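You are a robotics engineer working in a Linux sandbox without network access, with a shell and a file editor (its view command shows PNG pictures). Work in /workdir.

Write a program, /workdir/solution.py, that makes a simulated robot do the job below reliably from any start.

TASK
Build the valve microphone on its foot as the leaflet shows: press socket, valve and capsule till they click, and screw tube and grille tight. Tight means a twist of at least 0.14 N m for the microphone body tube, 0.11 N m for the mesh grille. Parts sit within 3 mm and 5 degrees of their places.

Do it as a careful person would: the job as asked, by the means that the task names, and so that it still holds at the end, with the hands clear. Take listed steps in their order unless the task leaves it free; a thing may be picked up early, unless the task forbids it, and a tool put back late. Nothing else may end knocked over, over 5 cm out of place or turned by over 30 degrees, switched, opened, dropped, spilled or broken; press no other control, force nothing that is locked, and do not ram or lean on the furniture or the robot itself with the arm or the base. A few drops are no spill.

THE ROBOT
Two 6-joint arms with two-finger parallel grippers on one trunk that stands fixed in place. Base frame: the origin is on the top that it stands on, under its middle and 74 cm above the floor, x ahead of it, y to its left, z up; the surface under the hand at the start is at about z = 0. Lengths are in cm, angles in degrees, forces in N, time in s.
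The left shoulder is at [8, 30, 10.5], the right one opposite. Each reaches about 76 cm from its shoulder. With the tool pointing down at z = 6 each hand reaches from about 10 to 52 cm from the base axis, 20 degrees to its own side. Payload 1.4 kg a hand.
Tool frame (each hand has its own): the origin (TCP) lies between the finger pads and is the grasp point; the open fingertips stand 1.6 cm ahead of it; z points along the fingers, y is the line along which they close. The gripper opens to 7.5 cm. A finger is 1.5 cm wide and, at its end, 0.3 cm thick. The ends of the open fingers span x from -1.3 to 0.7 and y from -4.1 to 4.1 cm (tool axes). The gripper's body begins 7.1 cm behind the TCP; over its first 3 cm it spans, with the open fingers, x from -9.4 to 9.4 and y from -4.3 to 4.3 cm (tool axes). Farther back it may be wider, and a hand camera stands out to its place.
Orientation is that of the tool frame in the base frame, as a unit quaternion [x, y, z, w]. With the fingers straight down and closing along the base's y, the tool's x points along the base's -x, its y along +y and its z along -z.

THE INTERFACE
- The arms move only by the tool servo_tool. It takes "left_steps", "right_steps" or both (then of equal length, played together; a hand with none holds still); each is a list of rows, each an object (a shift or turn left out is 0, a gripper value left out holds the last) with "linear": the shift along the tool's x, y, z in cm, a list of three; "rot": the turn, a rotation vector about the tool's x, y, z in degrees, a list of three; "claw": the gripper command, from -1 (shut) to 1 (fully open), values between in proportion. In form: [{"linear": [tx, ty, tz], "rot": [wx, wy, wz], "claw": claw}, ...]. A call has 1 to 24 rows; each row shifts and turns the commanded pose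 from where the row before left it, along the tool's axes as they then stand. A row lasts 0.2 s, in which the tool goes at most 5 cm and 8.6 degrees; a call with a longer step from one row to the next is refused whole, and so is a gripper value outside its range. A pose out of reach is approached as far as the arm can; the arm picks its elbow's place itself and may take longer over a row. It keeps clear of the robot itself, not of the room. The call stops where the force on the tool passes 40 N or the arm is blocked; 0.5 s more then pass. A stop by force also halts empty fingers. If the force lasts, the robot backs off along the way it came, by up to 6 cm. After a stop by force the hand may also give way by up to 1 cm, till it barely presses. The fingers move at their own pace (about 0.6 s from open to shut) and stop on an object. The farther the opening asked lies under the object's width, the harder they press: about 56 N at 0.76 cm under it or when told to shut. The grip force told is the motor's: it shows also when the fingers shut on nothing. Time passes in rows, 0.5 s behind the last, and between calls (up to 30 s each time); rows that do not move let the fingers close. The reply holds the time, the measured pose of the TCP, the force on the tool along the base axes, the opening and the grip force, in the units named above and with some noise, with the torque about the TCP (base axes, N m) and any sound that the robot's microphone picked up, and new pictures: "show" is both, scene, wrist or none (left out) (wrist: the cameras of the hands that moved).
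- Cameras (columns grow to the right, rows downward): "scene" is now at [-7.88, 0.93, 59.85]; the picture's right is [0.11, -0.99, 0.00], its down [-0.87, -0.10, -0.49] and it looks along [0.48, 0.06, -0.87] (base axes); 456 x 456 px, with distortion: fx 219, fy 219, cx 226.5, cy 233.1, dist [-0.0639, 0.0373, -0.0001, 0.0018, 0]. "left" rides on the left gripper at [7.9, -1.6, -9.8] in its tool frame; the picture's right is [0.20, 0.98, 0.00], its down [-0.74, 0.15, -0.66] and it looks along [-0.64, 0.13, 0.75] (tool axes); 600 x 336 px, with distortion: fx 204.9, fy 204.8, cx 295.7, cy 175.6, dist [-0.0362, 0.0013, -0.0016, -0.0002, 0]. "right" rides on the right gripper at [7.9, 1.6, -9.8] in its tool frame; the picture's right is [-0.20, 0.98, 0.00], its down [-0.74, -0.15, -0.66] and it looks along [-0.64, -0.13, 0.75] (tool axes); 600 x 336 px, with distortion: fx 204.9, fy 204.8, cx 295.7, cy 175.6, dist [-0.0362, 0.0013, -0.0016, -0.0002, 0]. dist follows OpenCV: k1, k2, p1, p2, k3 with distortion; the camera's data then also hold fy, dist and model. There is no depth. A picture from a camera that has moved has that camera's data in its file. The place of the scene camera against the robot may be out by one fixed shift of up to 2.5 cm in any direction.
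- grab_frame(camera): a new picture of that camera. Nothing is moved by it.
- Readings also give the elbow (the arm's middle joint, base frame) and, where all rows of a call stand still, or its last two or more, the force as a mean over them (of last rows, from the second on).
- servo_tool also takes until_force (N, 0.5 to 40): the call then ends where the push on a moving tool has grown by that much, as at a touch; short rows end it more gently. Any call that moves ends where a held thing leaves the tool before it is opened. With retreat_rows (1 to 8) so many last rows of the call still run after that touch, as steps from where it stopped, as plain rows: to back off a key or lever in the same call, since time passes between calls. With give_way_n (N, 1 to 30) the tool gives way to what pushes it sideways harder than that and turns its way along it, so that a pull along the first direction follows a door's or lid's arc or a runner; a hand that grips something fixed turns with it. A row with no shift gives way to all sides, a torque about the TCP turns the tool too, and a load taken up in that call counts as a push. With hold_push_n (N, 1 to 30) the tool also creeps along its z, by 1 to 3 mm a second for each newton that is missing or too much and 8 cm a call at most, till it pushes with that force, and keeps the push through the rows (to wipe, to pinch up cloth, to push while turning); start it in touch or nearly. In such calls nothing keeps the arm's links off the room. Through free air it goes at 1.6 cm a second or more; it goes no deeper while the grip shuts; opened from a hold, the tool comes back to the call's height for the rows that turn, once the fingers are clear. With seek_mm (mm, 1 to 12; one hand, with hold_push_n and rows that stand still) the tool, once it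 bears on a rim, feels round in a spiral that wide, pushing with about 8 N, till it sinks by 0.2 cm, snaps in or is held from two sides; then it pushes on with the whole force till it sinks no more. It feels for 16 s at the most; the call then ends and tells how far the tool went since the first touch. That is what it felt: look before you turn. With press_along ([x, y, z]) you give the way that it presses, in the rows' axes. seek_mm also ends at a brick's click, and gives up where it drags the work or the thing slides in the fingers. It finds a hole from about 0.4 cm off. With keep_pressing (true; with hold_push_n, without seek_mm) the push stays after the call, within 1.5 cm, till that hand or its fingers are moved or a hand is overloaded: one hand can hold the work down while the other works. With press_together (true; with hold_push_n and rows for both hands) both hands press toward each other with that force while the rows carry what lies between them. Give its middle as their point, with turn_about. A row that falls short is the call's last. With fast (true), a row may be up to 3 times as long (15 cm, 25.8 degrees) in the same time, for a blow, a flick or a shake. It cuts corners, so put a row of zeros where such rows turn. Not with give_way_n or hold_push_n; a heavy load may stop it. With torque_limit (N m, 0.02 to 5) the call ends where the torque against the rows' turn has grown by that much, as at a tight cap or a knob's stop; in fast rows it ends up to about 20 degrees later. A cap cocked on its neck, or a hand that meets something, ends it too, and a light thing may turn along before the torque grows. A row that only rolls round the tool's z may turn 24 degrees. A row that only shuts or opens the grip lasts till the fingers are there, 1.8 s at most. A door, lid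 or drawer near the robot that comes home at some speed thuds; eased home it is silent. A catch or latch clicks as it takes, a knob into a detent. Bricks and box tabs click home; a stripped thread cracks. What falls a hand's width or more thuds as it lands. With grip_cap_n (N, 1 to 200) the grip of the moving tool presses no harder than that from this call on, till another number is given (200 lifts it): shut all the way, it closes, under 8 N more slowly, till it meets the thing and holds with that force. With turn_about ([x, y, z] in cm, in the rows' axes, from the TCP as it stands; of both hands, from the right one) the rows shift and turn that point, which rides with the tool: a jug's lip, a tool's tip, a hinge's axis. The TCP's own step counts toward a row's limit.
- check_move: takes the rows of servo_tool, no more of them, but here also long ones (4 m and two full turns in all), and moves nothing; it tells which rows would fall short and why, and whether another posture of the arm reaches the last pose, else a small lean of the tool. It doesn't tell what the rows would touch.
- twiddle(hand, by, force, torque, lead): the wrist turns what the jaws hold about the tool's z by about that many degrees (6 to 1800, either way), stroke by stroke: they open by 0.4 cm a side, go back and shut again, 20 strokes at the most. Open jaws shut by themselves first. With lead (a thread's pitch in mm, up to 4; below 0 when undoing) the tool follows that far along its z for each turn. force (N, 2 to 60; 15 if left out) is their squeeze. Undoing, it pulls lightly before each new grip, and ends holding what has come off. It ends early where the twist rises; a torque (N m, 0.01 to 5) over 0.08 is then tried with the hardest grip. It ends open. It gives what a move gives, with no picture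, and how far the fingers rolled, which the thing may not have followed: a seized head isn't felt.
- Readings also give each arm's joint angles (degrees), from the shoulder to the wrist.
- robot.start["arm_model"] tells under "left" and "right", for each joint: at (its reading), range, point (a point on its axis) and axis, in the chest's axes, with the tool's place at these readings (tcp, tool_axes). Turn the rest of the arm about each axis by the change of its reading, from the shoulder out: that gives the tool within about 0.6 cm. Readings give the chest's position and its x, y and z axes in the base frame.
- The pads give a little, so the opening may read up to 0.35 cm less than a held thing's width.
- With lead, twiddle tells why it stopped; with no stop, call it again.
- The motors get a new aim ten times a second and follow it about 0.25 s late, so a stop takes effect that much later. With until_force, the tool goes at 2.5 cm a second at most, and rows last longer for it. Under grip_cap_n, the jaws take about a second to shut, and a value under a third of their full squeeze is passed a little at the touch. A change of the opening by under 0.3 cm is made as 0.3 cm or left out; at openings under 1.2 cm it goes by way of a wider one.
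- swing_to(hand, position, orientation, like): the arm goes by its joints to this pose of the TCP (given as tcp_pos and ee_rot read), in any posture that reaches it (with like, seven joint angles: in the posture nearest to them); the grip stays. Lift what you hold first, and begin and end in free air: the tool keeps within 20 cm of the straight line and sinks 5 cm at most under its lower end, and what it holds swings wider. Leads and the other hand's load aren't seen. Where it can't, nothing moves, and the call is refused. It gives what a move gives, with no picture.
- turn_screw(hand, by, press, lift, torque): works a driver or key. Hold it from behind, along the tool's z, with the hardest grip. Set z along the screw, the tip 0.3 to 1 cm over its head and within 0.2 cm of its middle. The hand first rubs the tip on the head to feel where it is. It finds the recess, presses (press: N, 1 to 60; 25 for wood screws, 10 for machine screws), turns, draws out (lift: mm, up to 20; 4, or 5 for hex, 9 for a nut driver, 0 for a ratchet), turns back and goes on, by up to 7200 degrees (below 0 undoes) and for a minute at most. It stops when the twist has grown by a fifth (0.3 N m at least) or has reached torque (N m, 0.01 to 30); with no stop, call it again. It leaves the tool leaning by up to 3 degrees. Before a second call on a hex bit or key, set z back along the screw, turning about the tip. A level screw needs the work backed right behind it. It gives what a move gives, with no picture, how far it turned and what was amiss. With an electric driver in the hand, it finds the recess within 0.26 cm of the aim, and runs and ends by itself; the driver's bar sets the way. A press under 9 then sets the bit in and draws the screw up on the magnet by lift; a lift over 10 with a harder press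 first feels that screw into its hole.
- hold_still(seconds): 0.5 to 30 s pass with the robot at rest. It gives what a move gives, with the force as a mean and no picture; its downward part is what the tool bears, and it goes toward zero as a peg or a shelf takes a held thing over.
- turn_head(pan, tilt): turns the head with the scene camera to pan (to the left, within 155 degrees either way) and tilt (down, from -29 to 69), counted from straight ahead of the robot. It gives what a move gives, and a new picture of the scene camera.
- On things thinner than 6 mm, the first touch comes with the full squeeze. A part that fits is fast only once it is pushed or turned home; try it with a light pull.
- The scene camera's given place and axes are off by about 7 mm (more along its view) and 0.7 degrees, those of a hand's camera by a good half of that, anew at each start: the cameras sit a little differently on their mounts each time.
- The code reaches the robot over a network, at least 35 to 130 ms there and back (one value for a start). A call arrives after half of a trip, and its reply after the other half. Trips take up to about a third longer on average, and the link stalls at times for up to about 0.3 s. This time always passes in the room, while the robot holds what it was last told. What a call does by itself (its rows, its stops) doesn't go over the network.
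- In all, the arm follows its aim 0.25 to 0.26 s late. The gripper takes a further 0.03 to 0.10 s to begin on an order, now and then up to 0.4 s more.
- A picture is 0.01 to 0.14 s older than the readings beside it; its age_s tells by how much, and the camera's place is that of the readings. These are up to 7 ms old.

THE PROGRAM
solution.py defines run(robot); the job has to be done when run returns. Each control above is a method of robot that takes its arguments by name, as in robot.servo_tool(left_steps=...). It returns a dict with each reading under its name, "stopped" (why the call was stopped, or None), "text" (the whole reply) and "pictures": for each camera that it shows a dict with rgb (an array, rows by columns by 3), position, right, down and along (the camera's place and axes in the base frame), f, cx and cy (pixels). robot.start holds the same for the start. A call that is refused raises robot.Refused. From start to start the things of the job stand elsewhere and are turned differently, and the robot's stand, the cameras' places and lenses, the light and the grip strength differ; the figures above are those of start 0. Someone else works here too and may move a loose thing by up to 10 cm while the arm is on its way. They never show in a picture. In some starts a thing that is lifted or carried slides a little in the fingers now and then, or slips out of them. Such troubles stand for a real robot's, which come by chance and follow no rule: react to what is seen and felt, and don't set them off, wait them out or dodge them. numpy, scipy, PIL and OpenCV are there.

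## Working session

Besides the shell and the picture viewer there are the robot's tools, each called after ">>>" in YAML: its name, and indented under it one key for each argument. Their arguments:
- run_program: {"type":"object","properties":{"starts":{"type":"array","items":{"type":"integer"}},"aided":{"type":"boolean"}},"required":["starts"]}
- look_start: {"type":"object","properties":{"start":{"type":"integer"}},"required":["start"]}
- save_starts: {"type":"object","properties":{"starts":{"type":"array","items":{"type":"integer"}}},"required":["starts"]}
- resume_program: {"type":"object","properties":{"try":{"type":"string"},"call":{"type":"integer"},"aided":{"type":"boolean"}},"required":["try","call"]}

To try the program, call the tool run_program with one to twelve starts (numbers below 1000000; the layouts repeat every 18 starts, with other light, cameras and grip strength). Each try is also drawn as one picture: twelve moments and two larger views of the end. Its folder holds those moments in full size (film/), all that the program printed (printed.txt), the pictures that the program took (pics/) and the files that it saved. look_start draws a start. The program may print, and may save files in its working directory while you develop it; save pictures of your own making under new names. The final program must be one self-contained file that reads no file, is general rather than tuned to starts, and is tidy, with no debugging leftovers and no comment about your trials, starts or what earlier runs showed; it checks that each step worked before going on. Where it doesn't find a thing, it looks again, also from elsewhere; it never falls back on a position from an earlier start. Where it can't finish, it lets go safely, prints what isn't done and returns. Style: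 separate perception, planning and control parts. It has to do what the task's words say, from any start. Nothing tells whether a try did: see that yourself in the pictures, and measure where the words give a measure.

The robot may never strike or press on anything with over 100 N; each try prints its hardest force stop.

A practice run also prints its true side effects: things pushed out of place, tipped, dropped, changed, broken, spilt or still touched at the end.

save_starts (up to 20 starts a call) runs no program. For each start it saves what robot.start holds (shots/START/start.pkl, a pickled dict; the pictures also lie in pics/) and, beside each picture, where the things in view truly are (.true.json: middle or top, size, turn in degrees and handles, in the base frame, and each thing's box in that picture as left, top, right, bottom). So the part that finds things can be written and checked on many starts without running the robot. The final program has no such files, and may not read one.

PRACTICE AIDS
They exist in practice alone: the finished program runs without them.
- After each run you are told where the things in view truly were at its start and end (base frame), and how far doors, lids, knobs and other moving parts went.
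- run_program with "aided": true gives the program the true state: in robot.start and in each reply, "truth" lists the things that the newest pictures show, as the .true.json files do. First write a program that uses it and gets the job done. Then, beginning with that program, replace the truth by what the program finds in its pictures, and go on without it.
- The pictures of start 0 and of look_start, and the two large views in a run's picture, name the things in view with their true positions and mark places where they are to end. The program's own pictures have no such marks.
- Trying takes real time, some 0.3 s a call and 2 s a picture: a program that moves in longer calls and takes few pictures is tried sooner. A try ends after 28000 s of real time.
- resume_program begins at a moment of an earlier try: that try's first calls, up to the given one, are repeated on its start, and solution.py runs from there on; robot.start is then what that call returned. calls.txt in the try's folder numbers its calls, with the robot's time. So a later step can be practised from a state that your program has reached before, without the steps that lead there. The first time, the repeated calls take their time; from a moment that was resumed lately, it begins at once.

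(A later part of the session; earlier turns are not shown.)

```bash
cd /workdir/dev/src; cat d_arm.py e_find.py
```

```text
# ======================================================================================================
# Planning: the arms' reach
# ======================================================================================================

MIDDLE_POSTURE = np.array([0.0, 0, 105, 60, 90, 0])
BACKLASH = np.array([0.19, 0.04, 0.02, 0.05, 0.1, 0.11])


class Arm:
    """One arm's joints and links. Its errors (joint zeros, joint gains, base pose, tool pose) are learnt from looks."""

    def __init__(self, model, chest):
        self.real = [i for i, axis in enumerate(model["axis"]) if norm(axis) > 0.5]
        self.home = np.array(model["at"])[self.real]
        self.limits = np.array(model["range"])[self.real]
        self.limits[1:5] = self.limits[1:5].clip([[-26], [-180], [-180], [15]], [[180], [144], [180], [165]])
        self.points = np.array(model["point"])[self.real] + chest
        self.axes = unit(np.array(model["axis"])[self.real])
        self.tool = pose(np.array(model["tcp"]) + chest, nearest_rotation(np.array(model["tool_axes"]).T))
        self.side = np.sign(self.points[0, 1])
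        self.base = self.points[0] * [1, 1, 0]
        self._cross = np.array([cross_matrix(axis) for axis in self.axes])
        shoulder, elbow, wrist, knuckle = self.points[1:5]
        outward = unit(wrist - elbow)
        links = [(1, shoulder + s * (elbow - shoulder), 4.5) for s in np.linspace(0.5, 1, 4)]
        links += [(2, elbow + s * (wrist - elbow) + 2.5 * (1 - s) * np.cross(outward, Y), 5.5 - 1.5 * s)
                  for s in np.linspace(0, 1, 7)]
        links += [(3, (wrist + knuckle) / 2 + [2, 0, 0], 3.2), (3, knuckle + [1.5, 0, 0], 3.5)]
        self._links = [np.array(column) for column in zip(*links)]
        self.set_errors(np.zeros(24))
        root = np.diag(np.r_[0.4, 0.4, 0.4, 2.8, 1.8, 2.8, [0.002] * 6, [0.4] * 3, [0.55] * 3, [0.1] * 3, [0.3] * 3])
        root[12:15, :6] = -self.jacobians(self.home)[1][0, :3] @ root[:6, :6]
        self.covariance = root @ root.T

    def set_errors(self, errors):
        self.errors = errors
        self._base_error = nudged(pose(self.base), errors[12:18]) @ pose(-self.base)
        self._tool = self.tool @ nudged(np.eye(4), errors[18:])

    def error_twists(self, q):
        """The tool's twist for a unit of each error."""
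        tools, J = self.jacobians(q)
        base = np.eye(6)
        base[:3, 3:] = -np.radians(cross_matrix(tools[0, :3, 3] - self.base))
        return np.hstack([J[0], J[0] * (q - MIDDLE_POSTURE), base, np.kron(np.eye(2), tools[0, :3, :3])])

    def _motions(self, q):
        """For each posture and joint, the motion of what follows that joint from the home posture."""
        q = np.atleast_2d(q)
        angles = np.radians(q + self.errors[:6] + self.errors[6:12] * (q - MIDDLE_POSTURE) - self.home)[..., None, None]
        R = np.eye(3) + np.sin(angles) * self._cross + (1 - np.cos(angles)) * (self._cross @ self._cross)
        T = np.tile(np.eye(4), (len(R), 6, 1, 1))
        T[..., :3, :3] = R
        T[..., :3, 3] = self.points - np.einsum("njab,jb->nja", R, self.points)
        T[:, 0] = self._base_error @ T[:, 0]
        for joint in range(1, 6):
            T[:, joint] = T[:, joint - 1] @ T[:, joint]
        return T

    def forward(self, q):
        tools = self._motions(q)[:, 5] @ self._tool
        return tools if np.ndim(q) > 1 else tools[0]

    def jacobians(self, q):
        """The tool's poses and their twists for a degree of each joint."""
        T = self._motions(q)
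        tools = T[:, 5] @ self._tool
        axes = np.einsum("njab,jb->nja", T[..., :3, :3], self.axes)
        points = np.einsum("njab,jb->nja", T[..., :3, :3], self.points) + T[..., :3, 3]
        linear = np.radians(np.cross(axes, tools[:, None, :3, 3] - points))
        return tools, np.concatenate([linear, axes], -1).transpose(0, 2, 1)

    def inverse(self, targets, seed=None):
        """Postures for a stack of tool poses, and the least room to a joint limit (negative if out of reach)."""
        targets = np.asarray(targets).reshape(-1, 4, 4)
        q = np.array(np.broadcast_to(self._seed(targets) if seed is None else seed, (len(targets), 6)))
        scale, misses = np.array([1, 1, 1, 0.25, 0.25, 0.25]), np.ones(len(q))
        for _ in range(30):
            busy = np.flatnonzero(misses > 1e-3)
            if not len(busy):
                break
            tools, J = self.jacobians(q[busy])
            turn = rotvec(targets[busy, :3, :3] @ tools[:, :3, :3].transpose(0, 2, 1))
            error = np.hstack([targets[busy, :3, 3] - tools[:, :3, 3], turn]) * scale
            misses[busy] = np.abs(error).max(1)
            J = J * scale[:, None]
            Jt = J.transpose(0, 2, 1)
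            step = np.linalg.solve(Jt @ J + 2e-4 * np.eye(6), Jt @ error[..., None])[..., 0]
            q[busy] += step * np.minimum(1, 25 / np.abs(step).max(1, keepdims=True).clip(1e-9))
            q[:, 5] = (q[:, 5] + 180) % 360 - 180
            q[:, :5] = q[:, :5].clip(self.limits[:5, 0] - 12, self.limits[:5, 1] + 12)
        return q, np.where(misses < 0.02, self.room(q), -90.0)

    def _seed(self, targets):
        q = np.tile([0.0, 10, 95, 60, 90, 0], (len(targets), 1))
        wrists = targets[:, :3, 3] - 4.4 * targets[:, :3, 0] - 16 * targets[:, :3, 2] - self.base
        q[:, 0] = np.degrees(np.arctan2(wrists[:, 1], wrists[:, 0])) * self.axes[0, 2]
        return q

    def room(self, q):
        return np.minimum(q - self.limits[:, 0], self.limits[:, 1] - q).min(-1)

    def balls(self, q):
        """Balls that cover the links and the gripper's body: middles for each posture, and radii."""
        joints, middles, radii = self._links
        T = self._motions(q)
        links = np.einsum("nkab,kb->nka", T[:, joints, :3, :3], middles) + T[..., :3, 3][:, joints]
        body = np.vstack([HAND_BALLS, CAMERA_BALL * [1, self.side, 1, 1]])
        return np.concatenate([links, carried(T[:, 5] @ self._tool, body[:, :3])], 1), np.r_[radii, body[:, 3]]


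def finger_points(width):
    finger = FINGER_POINTS + [0, width / 2, 0]
    return np.vstack([finger, finger * [1, -1, 1]])
# ======================================================================================================
# Perception: searching for a part
# ======================================================================================================

TILTS = np.array([along(0 * Z, axis) for axis in [Z, -Z] + [heading(angle) for angle in range(0, 360, 15)]])
IN_HAND = np.array([0.2, 0.03, 0.2, 0.5, 4, 0.5])
ON_FOOT = np.array([0.2, 0.2, 0.3, 4, 4, 0])
PROPPED = np.array([0.5, 0.5, 0.5, 10, 10, 10])
ENDS_ALIKE = ("transformer", "valve")
CLEAR_EDGES = 0.42
PLACES_TRIED = 6


def is_lying(T):
    return bool(abs(T[2, 2]) < 0.6)


class Find(collections.namedtuple("Find", "score colour edges share local doubt")):
    """A pose for a part: how well colours and edges bear it out, and how much of it is in sight."""

    @property
    def sure(self):
        return self.share > 0.2 and self.edges > 0.27 and self.colour > (0.4 if self.edges < CLEAR_EDGES else 0.1)

    @property
    def likely(self):
        return self.sure or (self.colour > 0.1 and self.edges > 0.35) or (self.colour > 0.6 and self.edges > 0.22)

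    @property
    def refuted(self):
        return self.share > 0.3 and (self.edges < 0.14 or (self.colour < -0.05 and self.edges < 0.38))


def best_of(finds):
    return max(finds, key=lambda find: (find.sure, find.score), default=None)


class Search:
    """Looks for one part in some canvases: first by colour over many poses, then by the edges of the best few."""

    def __init__(self, scene, part, canvases, frame=np.eye(4)):
        self.scene, self.part, self.solid, self.canvases, self.frame = scene, part, part.solid, canvases, frame
        self.half = Z * self.solid.length / 2
        self.extent = max(self.solid.radius, self.half[2]) + 0.5
        self.rng = np.random.default_rng(0)

    def weigh(self, poses, fineness):
        spacing = np.sqrt(self.solid.radius * self.solid.length) / fineness
        poses = self.frame @ poses @ self.part.squash
        return np.array([canvas.weigh(self.part.name, poses, spacing) for canvas in self.canvases])

    def judge(self, local, doubt, edges, expected=False):
        """Where the part is expected, clear edges outweigh its colour, since its bright metal may mirror anything."""
        each = self.weigh(local[None], 6)[..., 0]
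        total, share = Weights(*each.sum(0)), (each[:, 2] / each[:, 3].clip(1e-9)).max()
        colour = 0.5 if self.part.held and self.solid.inside else total.evidence / max(total.most, 1e-9)
        if expected or self.part.held:
            colour = max(colour, 2 * (edges - 0.35))
        T = self.frame @ local
        unusual = 0.5 * (T[2, 2] < -0.6) + 0.2 * (is_lying(T) and self.part.name not in ("tube", "valve"))
        sight = np.sqrt(total.seen / (2 * self.solid.radius * self.solid.length))
        return Find((3 * colour + 10 * (edges - 0.25) - unusual) * sight, colour, edges, share, local, doubt)

    def fit(self, local, doubt, expected=False):
        guess = Guess(local, self.part.spread(local, doubt), Guess(self.frame))
        item = Item(self.solid, guess, self.part.squash)
        sightings = [(canvas.view, item, canvas.blockers(self.part.name)) for canvas in self.canvases]
        edges = adjust(sightings, (6, 3, 2, 2))[item][0]
        find = self.judge(guess.local, doubt, edges, expected)
        return find._replace(score=find.score - 0.02 * guess.steps @ guess.steps)

    def _with_twins(self, finds):
        """Adds the first and the best find of a long or lying part, a little farther along and the other way round."""
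        name, twins = self.part.name, []
        bases = [find for find in finds if is_lying(self.frame @ find.local) or name in ("tube", "valve")]
        for base in bases[:1] + [best_of(bases)] * (best_of(bases) is not best_of(bases[:1])):
            moves = [pose(Z * shift) for shift in (-0.6, 0.6)]
            if not self.part.held or (is_lying(self.frame @ base.local) and name not in ENDS_ALIKE):
                moves += [pose(Z * shift) @ self.solid.reversed for shift in (-1.2, -0.6, 0, 0.6, 1.2)]
            twins += [self.fit(base.local @ move, base.doubt) for move in moves]
        return finds + twins

    def in_hand(self, local):
        """The best pose between the fingers for a part that may have slid there, most likely downward."""
        down, spread = -self.frame[2, :3] * [1, 0, 1], self.part.spread(local, np.ones(6))
        twists = self.rng.normal(size=(300, 6)) * [0.6, 0, 0.7, 0, 10, 0] @ spread.T
        poses = np.array([nudged(local, twist) for twist in twists])
        ranked = poses[np.argsort(-self.weigh(poses, 4).sum(0)[0])[[0, 1, 4]]]
        slid = [shifted(local, down * slide) for slide in (0, 0.5, 1, 1.5, 2, -0.6, -1.2)]
        finds = self._with_twins([self.fit(start, IN_HAND) for start in [*slid, *ranked]])
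        _, low, high = max(self.solid.bulk)
        core = np.outer(np.linspace(low, high, 12), Z)
        return best_of([find for find in finds if PAD.distance(apply(find.local, core) * [1, 0, 1]).min() < 0.1])

    def at_rest(self, around, within, believed=()):
        """The best resting pose within so much of a place, or None."""
        spots, finds = self._spots(around, within), []
        if len(spots):
            poses = self._resting(spots)
            scores = np.where(self._free(poses), self.weigh(poses, 1.8).sum(0)[0], -np.inf)
            for share, candidates in self._candidates(poses, scores):
                if share < 0.6 and any(find.sure for find in finds):
                    break
                finds += [self.fit(T, self._doubt(T)) for T in map(self._polished, candidates)]
        on_foot = [self.fit(T, ON_FOOT, expected=True) for T in self.scene.places_on_foot(self.part)]
        best = best_of(on_foot + self._with_twins([self.fit(T, self._doubt(T)) for T in believed] + finds))
        if best and best.edges < CLEAR_EDGES and best.colour > 0 and not self.solid.inside:
            propped = [self.fit(T, PROPPED) for T in self._propped(apply(best.local, self.half))]
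            return best_of([best] + [find._replace(score=find.score - 1) for find in propped if find.edges > CLEAR_EDGES])
        return best

    def _propped(self, middle):
        """The best few of many poses at any slant near a place, for a part that leans on something."""
        poses, turns = np.tile(np.eye(4), (1200, 1, 1)), Rotation.random(1200, self.rng).as_matrix()
        middles = middle + np.outer(self.rng.uniform(-1.5, 4, 1200), unit(self.canvases[-1].view.eye - middle))
        for spread in (0.4, 0.15, 0.06):
            shifts, tilts = self.rng.normal(size=(2, 1200, 3)) * spread
            middles, turns = middles + shifts * self.extent, rot(tilts * 60) @ turns
            poses[:, :3, :3], poses[:, :3, 3] = turns, middles - turns @ self.half
            ranked = np.argsort(-np.where(self._free(poses), self.weigh(poses, 2).sum(0)[0], -np.inf))
            middles, turns = middles[ranked[:60].repeat(20)], turns[ranked[:60].repeat(20)]
        chosen = []
        for T in poses[ranked[:400]]:
            if len(chosen) < 8 and all(angle_between(T[:3, 2], other[:3, 2]) > 25 for other in chosen):
                chosen.append(T)
        return chosen + [T @ self.solid.reversed for T in chosen]

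    def _spots(self, around, within):
        """The few patches of places whose colour in the canvases speaks most for the part."""
        step = min(self.solid.radius / 2.5, 1.2)
        spots = around * [1, 1, 0] + np.mgrid[-within:within:step, -within:within:step, :1].reshape(3, -1).T
        spots = spots[self.scene.on_table(spots) & (norm((spots - around)[:, :2]) < within)]
        on_board = apply(inv(self.scene.board), spots) + Z
        spots = spots[(LEAFLET.distance(on_board) > 0) & (BESIDE_BOARD.distance(on_board) > -3)]
        votes = []
        for height in (min(self.solid.radius, self.half[2]), self.half[2]):
            points = spots + Z * (self.scene.ground(spots, self.part) + height)[:, None]
            votes.append(sum(canvas.evidence(self.part.name, points, self.solid.colours)[0]
                             * np.minimum(30 / norm(points - canvas.view.eye), 2) for canvas in self.canvases))
        votes, patches = np.max(votes, axis=0), []
        spots = spots[np.argsort(-votes)[:(votes > 0).sum()]]
        while len(spots) and len(patches) < PLACES_TRIED:
            near = norm(spots - spots[0]) < self.extent
            patches.append(spots[near][:45])
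            spots = spots[~near]
        return np.concatenate(patches or [spots])

    def _settled(self, poses, middles):
        """The poses with their middles over these places, let down till they rest on something."""
        rim = np.array([heading(angle) for angle in range(0, 360, 15)])
        hull = [Z * height + rim * radius for radius, low, high in self.solid.bulk for height in (low, high)]
        poses = poses.copy()
        poses[:, :3, 3] = middles - poses[:, :3, :3] @ self.half
        points = carried(poses, np.vstack(hull + [0 * Z]))
        poses[:, 2, 3] += (self.scene.ground(points, self.part) - points[..., 2]).max(1)
        return poses

    def _resting(self, spots):
        """The ways in which the part may rest at these places: standing, lying, or leaning over the board's edge."""
        tilts = {"foot": TILTS[:1], "transformer": np.delete(TILTS, 1, 0)}.get(self.part.name, TILTS)
        poses, middles = [np.tile(tilts, (len(spots), 1, 1))], [np.repeat(spots, len(tilts), 0)]
        on_board = apply(inv(self.scene.board), spots)
        for axis, lean in itertools.product((0, 1), (10, 20)):
            near = np.abs(np.abs(on_board[:, axis]) - BOARD_HALF[axis]) < self.solid.radius
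            outward = np.sign(on_board[near, axis, None]) * self.scene.board[:3, axis]
            poses.append(np.reshape([along(0 * Z, Z + way * np.tan(np.radians(lean))) for way in outward], (-1, 4, 4)))
            middles.append(spots[near])
        return self._settled(np.concatenate(poses), np.concatenate(middles))

    def _free(self, poses):
        middles, free = carried(poses, self.half[None])[:, 0], np.ones(len(poses), bool)
        for other in self.scene.standing():
            if self.part not in (other, other.bearer):
                free &= np.all([cylinder_distance(middles, *cylinder) > 0.1 for cylinder in other.cylinders()], axis=0)
        return free

    def _candidates(self, poses, scores):
        """Place by place: its score as a share of the best, and its best poses that stand, lean or lie either way."""
        middles, axes = carried(poses, self.half[None])[:, 0], poses[:, :3, 2]
        best, up = max(scores.max(), 0), axes[:, 2]
        for _ in range(PLACES_TRIED):
            if scores.max() <= 0.15 * best:
                return
            here = norm(middles - middles[scores.argmax()]) < self.extent
            lying, good = here & (np.abs(up) < 0.6), scores > 0.4 * scores.max()
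            way = axes @ axes[np.where(lying, scores, -np.inf).argmax()]
            kinds = (here & (up > 0.999), here & (up > 0.6) & (up < 0.999), here & (up < -0.6),
                     lying & (way > 0.7), lying & (way < -0.7), lying & (np.abs(way) < 0.7))
            yield scores.max() / best, [poses[kind][scores[kind].argmax()] for kind in kinds if (kind & good).any()]
            scores = np.where(here, -np.inf, scores)

    def _polished(self, T):
        """The best of some resting poses close to this one."""
        for spread in (1.0, 0.4):
            shifts, turns = self.rng.normal(size=(2, 30, 3)) * spread * (np.arange(30)[:, None] > 0)
            poses = np.array([pose(rotation=rot(turn * Z * 7 * is_lying(T))) @ T for turn in turns])
            poses = self._settled(poses, apply(T, self.half) + shifts * min(self.solid.radius / 4, 0.6))
            T = poses[self.weigh(poses, 3).sum(0)[0].argmax()]
        return T

    def _doubt(self, T):
        """How far a resting pose may be off, along and about the scene's axes."""
        rim = apply(T, self.half) + (self.solid.radius + 0.3) * np.array([X, Y, -X, -Y])
        flat = np.ptp(self.scene.ground(np.vstack([rim, apply(T, [0 * Z, 2 * self.half])]), self.part)) == 0
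        tilt = 0.4 if flat else 6
        return np.array([0.4, 0.4, 0.04 if flat else 0.3, tilt, tilt, 8 * is_lying(T)])
```

```bash
cd /workdir/dev/src; cat e_scene.py
```

```text
# ======================================================================================================
# Perception: where the board, the parts and the hands are
# ======================================================================================================

LARGEST_FIRST = ("foot", "tube", "foam", "grille", "socket", "capsule", "transformer", "valve")
GRIPPED = np.array([0.2, 0.03, 0.2, 0.5, 1.2, 0.5])
LET_GO = np.array([0.1, 0.1, 0.2, 2, 2, 0])
UNREST_IN_HAND = np.array([0.05, 0.01, 0.05, 0.1, 0.7, 0.1])

Standing = collections.namedtuple("Standing", "offset height tilt")


def camera_pose(picture):
    axes = np.column_stack([picture["right"], picture["down"], picture["along"]])
    return pose(picture["position"], nearest_rotation(axes))


def bulk_of(arm, posture, width):
    """An arm and its fingers as they hide things from a camera that they do not carry."""
    middles, radii = arm.balls(posture)
    return [Balls(middles[0], radii + 0.8), Fingers(Guess(arm.forward(posture)), width, 0.25)]


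class Shot:
    """A picture, the hand that took it if the head did not, and how the hands stood."""

    def __init__(self, hand, picture, hands):
        self.hand, self.picture = hand, picture
        self.stances = {hand: (hand.posture, hand.width) for hand in hands}


class Part:
    """A part of the kit. Its pose is kept in the frame of its bearer: a hand, the foot, or else the scene.

    If its ends look alike, its sense is the log odds that it is the way round that its pose says.
    """

    def __init__(self, name):
        self.name, self.solid, self.fit, self.done, self.edges = name, SOLIDS[name], FITS.get(name), False, 0
        self.local = self.bearer = self.covariance = self.unrest = self.last_seen = None
        self.given_up, self.sense, self.missed = False, 0.0, 0

    @property
    def held(self):
        return self.bearer is not None and not isinstance(self.bearer, Part)

    @property
    def known(self):
        return self.bearer.known if isinstance(self.bearer, Part) else self.local is not None

    @property
    def T(self):
        return self.bearer.T @ self.local if self.bearer else self.local

    @property
    def middle(self):
        return apply(self.T, Z * self.solid.length / 2)

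    @property
    def squash(self):
        """How the fingers narrow the foam while they hold it, in its own axes."""
        squash = np.eye(4)
        if self.name == "foam" and self.held:
            squash[:3, :3] -= np.outer(*[self.local[1, :3]] * 2) * max(1 - self.bearer.width / 2 / self.solid.radius, 0)
        return squash

    def spread(self, local, sigmas):
        """Twists of so much along and about the bearer's axes, turning about the part's middle."""
        twists = np.eye(6)
        twists[:3, 3:] = np.radians(cross_matrix(local[:3, 2] * self.solid.length / 2))
        return twists * sigmas

    def put(self, local, bearer, doubt, unrest=None):
        """Sets the pose, how far off it may be, and how far it may change from one look to the next."""
        if self.local is not None and bearer is self.bearer:
            local = pose(local[:3, 3], rot(turn_between(self.local[:3, 2], local[:3, 2])) @ self.local[:3, :3])
        self.local, self.bearer, self.edges = local, bearer, 0
        if unrest is None:
            unrest = UNREST_IN_HAND if self.held else np.divide(doubt, 6)
        self.covariance, self.unrest = (s @ s.T for s in (self.spread(local, doubt), self.spread(local, unrest)))

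    def found(self, find):
        """Takes over a find. If the ends look alike, the way round is kept, or else taken not to be upside down."""
        local = find.local
        if self.name in ENDS_ALIKE and not self.held:
            alike = local[:3, 2] @ self.T[:3, 2] if self.known else 0
            if abs(alike) < 0.8 or norm(apply(local, self.solid.pivot) - self.middle) > 3:
                self.sense, alike = 0.0, local[2, 2] + 0.6
            if alike < 0:
                local = local @ self.solid.reversed
        self.put(local, self.bearer if self.held else None, find.doubt)

    def lose(self):
        self.last_seen, self.local, self.bearer, self.sense = self.middle, None, None, 0.0

    def cylinders(self):
        T = self.T
        return [(apply(T, Z * low), T[:3, 2], radius, high - low) for radius, low, high in self.solid.bulk]


class Scene:
    """What is known of the work place. Its frame is fixed to the board as the head's camera first shows it."""

    def __init__(self, hands):
        self.hands = hands
        self.parts = {name: Part(name) for name in SOLIDS}
        self.foot = self.parts["foot"]
        self.board, self.origin, self.head_error = pose(), np.zeros(3), np.zeros(6)
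        self.canvases = []

    def standing(self):
        """The parts whose place is known and that are in no hand."""
        return [part for part in self.parts.values() if part.known and not part.held]

    def lost(self):
        return [self.parts[name] for name in LARGEST_FIRST if self.parts[name].local is None]

    def next_part(self):
        return next((self.parts[name] for name in FITS if not self.parts[name].done), None)

    def load_of(self, hand):
        return next((part for part in self.parts.values() if part.bearer is hand), None)

    def on_table(self, points):
        """Whether the points lie over the table, in front of the robot's own feet."""
        x, y = np.moveaxis((points - self.origin)[..., :2], -1, 0)
        inside = (np.abs(apply(inv(self.board), points)[..., :2]) < TABLE_HALF).all(-1)
        return inside & (x > np.select([np.abs(y) < 7, np.abs(y) > 18], [6.5, 11.5], 0))

    def ground(self, points, part):
        """The height of what the part would rest on under each point: the table, the board or the foot."""
        heights = BOARD_TOP * (np.abs(apply(inv(self.board), points))[..., :2] < BOARD_HALF[:2]).all(-1)
        if part is self.foot or not self.foot.known:
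            return heights
        radii, tops = self.foot.solid.corners[:1:-1].T
        top = np.interp(norm((points - self.foot.T[:3, 3])[..., :2]), radii, tops, right=-9)
        return np.maximum(heights, top + self.foot.T[2, 3])

    def places_on_foot(self, part):
        """Where the part would be if it is the next to go on and has landed on what is built."""
        if not self.foot.known or part is not self.next_part():
            return []
        return [self.foot.T @ pose(Z * height) for height in sorted({part.fit.seat, part.fit.rest, min(part.fit.mouths)})]

    def on_foot(self, part):
        """How the part stands to the foot: how far beside its axis, how high and how tilted."""
        T = inv(self.foot.T) @ part.T
        return Standing(norm(T[:2, 3]), T[2, 3], angle_between(T[:3, 2], Z))

    def fix(self, part):
        """Notes that the part is home on the foot."""
        part.put(pose(Z * part.fit.seat), self.foot, np.array([0.04, 0.04, 0.08, 0.3, 0.3, 0]), np.zeros(6))
        part.done, part.missed = True, 0

    def unfix(self, part):
        part.put(part.T, None, LET_GO)
        part.done = False

    def toppled(self):
        """Whether several looks in a row have missed a part that should stand built on the foot."""
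        return not self.parts["tube"].done and any(part.done and part.missed > 3 for part in self.parts.values())

    def find_board(self, shot):
        camera = Guess(camera_pose(shot.picture), np.diag([0.05, 0.05, 1.6, 0.7, 0.7, 0.05]))
        view = self._view(shot, camera)
        xs, ys = np.arange(0, 60, 0.5), np.arange(-55, 65, 0.5)
        ground = np.stack([*np.meshgrid(xs, ys, indexing="ij"), np.full((len(xs), len(ys)), BOARD_TOP)], -1)
        hue = blueness(view.colours(view.project(ground)))
        hidden = np.any([thing.hides(ground.reshape(-1, 3), view.eye) for thing in view.blockers], axis=0)
        seen = view.shows(ground) & ~hidden.reshape(hue.shape)
        votes = np.tanh(14 * (hue - np.percentile(hue[seen], 90) + 0.13)) * seen
        tried = []
        for yaw in range(-16, 17, 2):
            patch = np.stack([*np.mgrid[-20:20.1:0.5, -38:38.1:0.5]], -1) @ rot([0, 0, yaw])[:2, :2]
            sums = cv2.filter2D(votes, -1, (np.abs(patch) < FELT_HALF[:2]).all(-1).astype(float),
                                borderType=cv2.BORDER_CONSTANT)
            tried.append((sums.max(), yaw, ground.reshape(-1, 3)[sums.argmax()] * [1, 1, 0]))
        score, yaw, middle = max(tried, key=lambda entry: entry[0])
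        felt = Felt(Guess(pose(middle, rot([0, 0, yaw])), np.diag([2.0, 2, 0, 0, 0, 3])))
        support = adjust([(view, felt, view.blockers)], (14, 8, 4, 2))[felt][0]
        self.board, self.head_error = felt.guess.T, camera.spread @ camera.steps
        return support > 0.25

    def calibrate(self, shots):
        """Learns where each hand's camera sits from its fingers, then each arm's errors from the felt's outline."""
        for hand in self.hands:
            own = [shot for shot in shots if shot.hand is hand]
            self._find_mount(hand, own)
            hand.arm.covariance[12:18, 12:18] += np.diag([1.6, 1.6, 0, 0, 0, 0.9]) ** 2
            for shot in own:
                self.locate(shot)
        shifts = [hand.arm.forward(hand.arm.home) - hand.motors.forward(hand.arm.home) for hand in self.hands]
        self.origin = np.mean(shifts, axis=0)[:3, 3] * [1, 1, 0]

    @staticmethod
    def _find_mount(hand, shots):
        spread = np.kron(np.eye(2), hand.mount[:3, :3]) @ np.diag([0.25, 0.25, 0.5, 0.25, 0.25, 0.25])
        tried = []
        for start in ((0, 0, 0), (0, 0, 1.5), (0, 0, -1.5), (0, 1.5, 0), (0, -1.5, 0), (1.5, 0, 0), (-1.5, 0, 0)):
            mount = Guess(hand.mount, spread)
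            mount.move_to(np.r_[start, 0, 0, 0])
            sightings = [(View(shot.picture, mount), Fingers(Guess(pose()), shot.stances[hand][1]), []) for shot in shots]
            tried.append((sum(suit for suit, _ in adjust(sightings, (14, 8, 4, 2)).values()), mount.T))
        hand.mount = max(tried, key=lambda entry: entry[0])[1]

    def _view(self, shot, camera):
        """The view of a shot, with the robot's own parts as what may hide things."""
        view = View(shot.picture, camera)
        view.blockers = []
        for hand, (posture, width) in shot.stances.items():
            view.blockers += [Fingers(camera.parent, width)] if hand is shot.hand else bulk_of(hand.arm, posture, width)
        return view

    def view(self, shot, drift=0.1):
        """The view of a shot as the arm's errors, or the head's, are known now. The joints may have drifted since."""
        hand = shot.hand
        if hand is None:
            camera = nudged(camera_pose(shot.picture), self.head_error)
            return self._view(shot, Guess(camera, np.diag([3, 3, 3, 3, 3, 3]) * drift))
        posture = shot.stances[hand][0]
        root = root_of(hand.arm.covariance + np.diag(np.r_[[drift] * 6, [0] * 12, [drift / 5] * 3, [0] * 3]) ** 2)
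        tool = Guess(hand.arm.forward(posture), hand.arm.error_twists(posture) @ root)
        tool.root = root
        return self._view(shot, Guess(hand.mount, FIXED, tool))

    def landmarks(self):
        return [Felt(Guess(self.board)), Item(RING, Guess(self.board @ pose(RING_PLACE)))]

    def locate(self, shot):
        """Learns the arm's errors from the felt's outline alone, starting from several guesses."""
        tried, rng = [], np.random.default_rng(0)
        for attempt in range(8):
            view, felt = self.view(shot), Felt(Guess(self.board))
            tool = view.guess.parent
            doubt = np.sqrt(np.trace(tool.covariance[3:, 3:]))
            tool.move_to(rng.normal(size=len(tool.steps)) * (attempt > 0))
            suit, amount = adjust([(view, felt, view.blockers)], (40, 25, 14, 8, 4, 2) if doubt > 1.5 else (14, 8, 4, 2))[felt]
            tried.append((suit * amount - tool.steps @ tool.steps, tool))
            if suit > 0.5 and amount > 100:
                break
        score, tool = max(tried, key=lambda entry: entry[0])
        if score > 25:
            self._learn(shot.hand.arm, tool)
        return score

    @staticmethod
    def _learn(arm, tool):
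        arm.set_errors(arm.errors + tool.root @ tool.steps)
        arm.covariance = tool.root @ tool.doubt @ tool.root.T

    def _fit(self, shots, reaches):
        """Fits cameras and known parts to shots of one moment. Gives the views, and each part's item and support."""
        views, items = [self.view(shot) for shot in shots], {}
        guesses = {hand: Guess(hand.arm.forward(posture), np.diag([0.2, 0.2, 0.2, 0.6, 0.6, 0.6]))
                   for hand, (posture, _) in shots[0].stances.items()}
        guesses.update({shot.hand: view.guess.parent for shot, view in zip(shots, views)})
        guesses[None] = None
        for part in self.parts.values():
            if part.known:
                guesses[part] = Guess(part.local, root_of(part.covariance + part.unrest), guesses[part.bearer])
                items[part] = Item(part.solid, guesses[part], part.squash)
        things = self.landmarks() + list(items.values())
        support = adjust([(view, item, view.blockers + things[2:]) for view in views for item in things], reaches)
        self.canvases = [Canvas(view, self) for view in views]
        for canvas in self.canvases:
            for name, item in zip(["ring"] + [part.name for part in items], things[1:]):
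                canvas.add(name, item)
        return views, items, {part: support[item][0] for part, item in items.items()}

    def canvas_of(self, shot):
        self._fit([shot], (4, 2))
        return self.canvases[0]

    def seek(self, canvases):
        """Searches the canvases for the lost parts. A doubtful find is kept as the place to look at more closely."""
        for part in self.lost():
            find = Search(self, part, canvases).at_rest(self.board[:3, 3], 60)
            if find and find.sure:
                part.found(find)
                for canvas in canvases:
                    canvas.add(part.name, Item(part.solid, Guess(part.T)))
                self._orient(part, canvases)
            elif part.last_seen is None:
                part.last_seen = (find.local if find else self.board)[:3, 3]

    @staticmethod
    def _orient(part, canvases):
        """Adds up what the canvases tell of a part's way round. Reverses its pose if that is wrong, and says so."""
        if not part.known or part.held or part.done or not (part.name == "valve" or is_lying(part.T)):
            return False
        if part.name == "valve":
            part.sense = min(part.sense + sum(dome_odds(canvas, part.T) for canvas in canvases), 12)
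        if part.sense > -1:
            return False
        part.sense = -part.sense
        part.put(part.local @ part.solid.reversed, None, np.array([0.3, 0.3, 0.1, 2, 2, 3]))
        return True

    def _check(self, part, item, edges, closely):
        """Checks that a part is where it was fitted, and searches for it if in doubt. Tells whether it has changed."""
        search = Search(self, part, self.canvases, item.guess.parent.T if part.held else pose())
        here = search.judge(item.guess.local if part.held else item.guess.T, None, edges, expected=True)
        steady = here.likely and not (part.held and edges < 0.8 * part.edges)
        if here.share >= 0.3:
            part.missed = (part.missed + 1) * here.refuted
        if here.share < 0.3 or part.done or (steady and not closely):
            return False
        if part.held:
            find = search.in_hand(part.local)
        else:
            find = search.at_rest(item.middle, 3 if here.likely else 13, [item.guess.T])
        lead = 2.0 if part.held and len(self.canvases) == 1 else 0.6
        if find and (find.sure or (part.held and not find.refuted)) and find.score > 1.05 * here.score + lead:
            part.found(find)
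            return True
        if here.refuted and not (part.held and part.fit.grip):
            part.lose()
            return True
        return False

    def look(self, shots, closely=None):
        """Corrects the arms' errors and the parts' poses by shots of one moment. Returns the parts that have moved."""
        (views, items, support), changed = self._fit(shots, (8, 4, 2, 2)), []
        for part in (self.parts[name] for name in LARGEST_FIRST):
            built_in = part.done and self.parts["tube"].done
            if not part.known or built_in or (part.held and part.bearer is not shots[0].hand):
                continue
            large = any(part.solid.radius * view.focal[0] > 6.5 * norm(part.middle - view.eye) for view in views)
            before = part.T
            if large and self._check(part, items[part], support[part], part is closely):
                if not part.known or norm(apply(part.T - before, [0 * Z, Z * part.solid.length])).max() > 1.2:
                    changed.append(part)
                views, items, support = self._fit(shots, (8, 4, 2, 2))
        if shots[0].hand:
            for shot, view in zip(shots, views):
                self._learn(shot.hand.arm, view.guess.parent)
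            for part, item in items.items():
                part.local, part.covariance, part.edges = item.guess.local, item.guess.covariance, support[part]
        return changed + [part for part in items if self._orient(part, self.canvases)]
```

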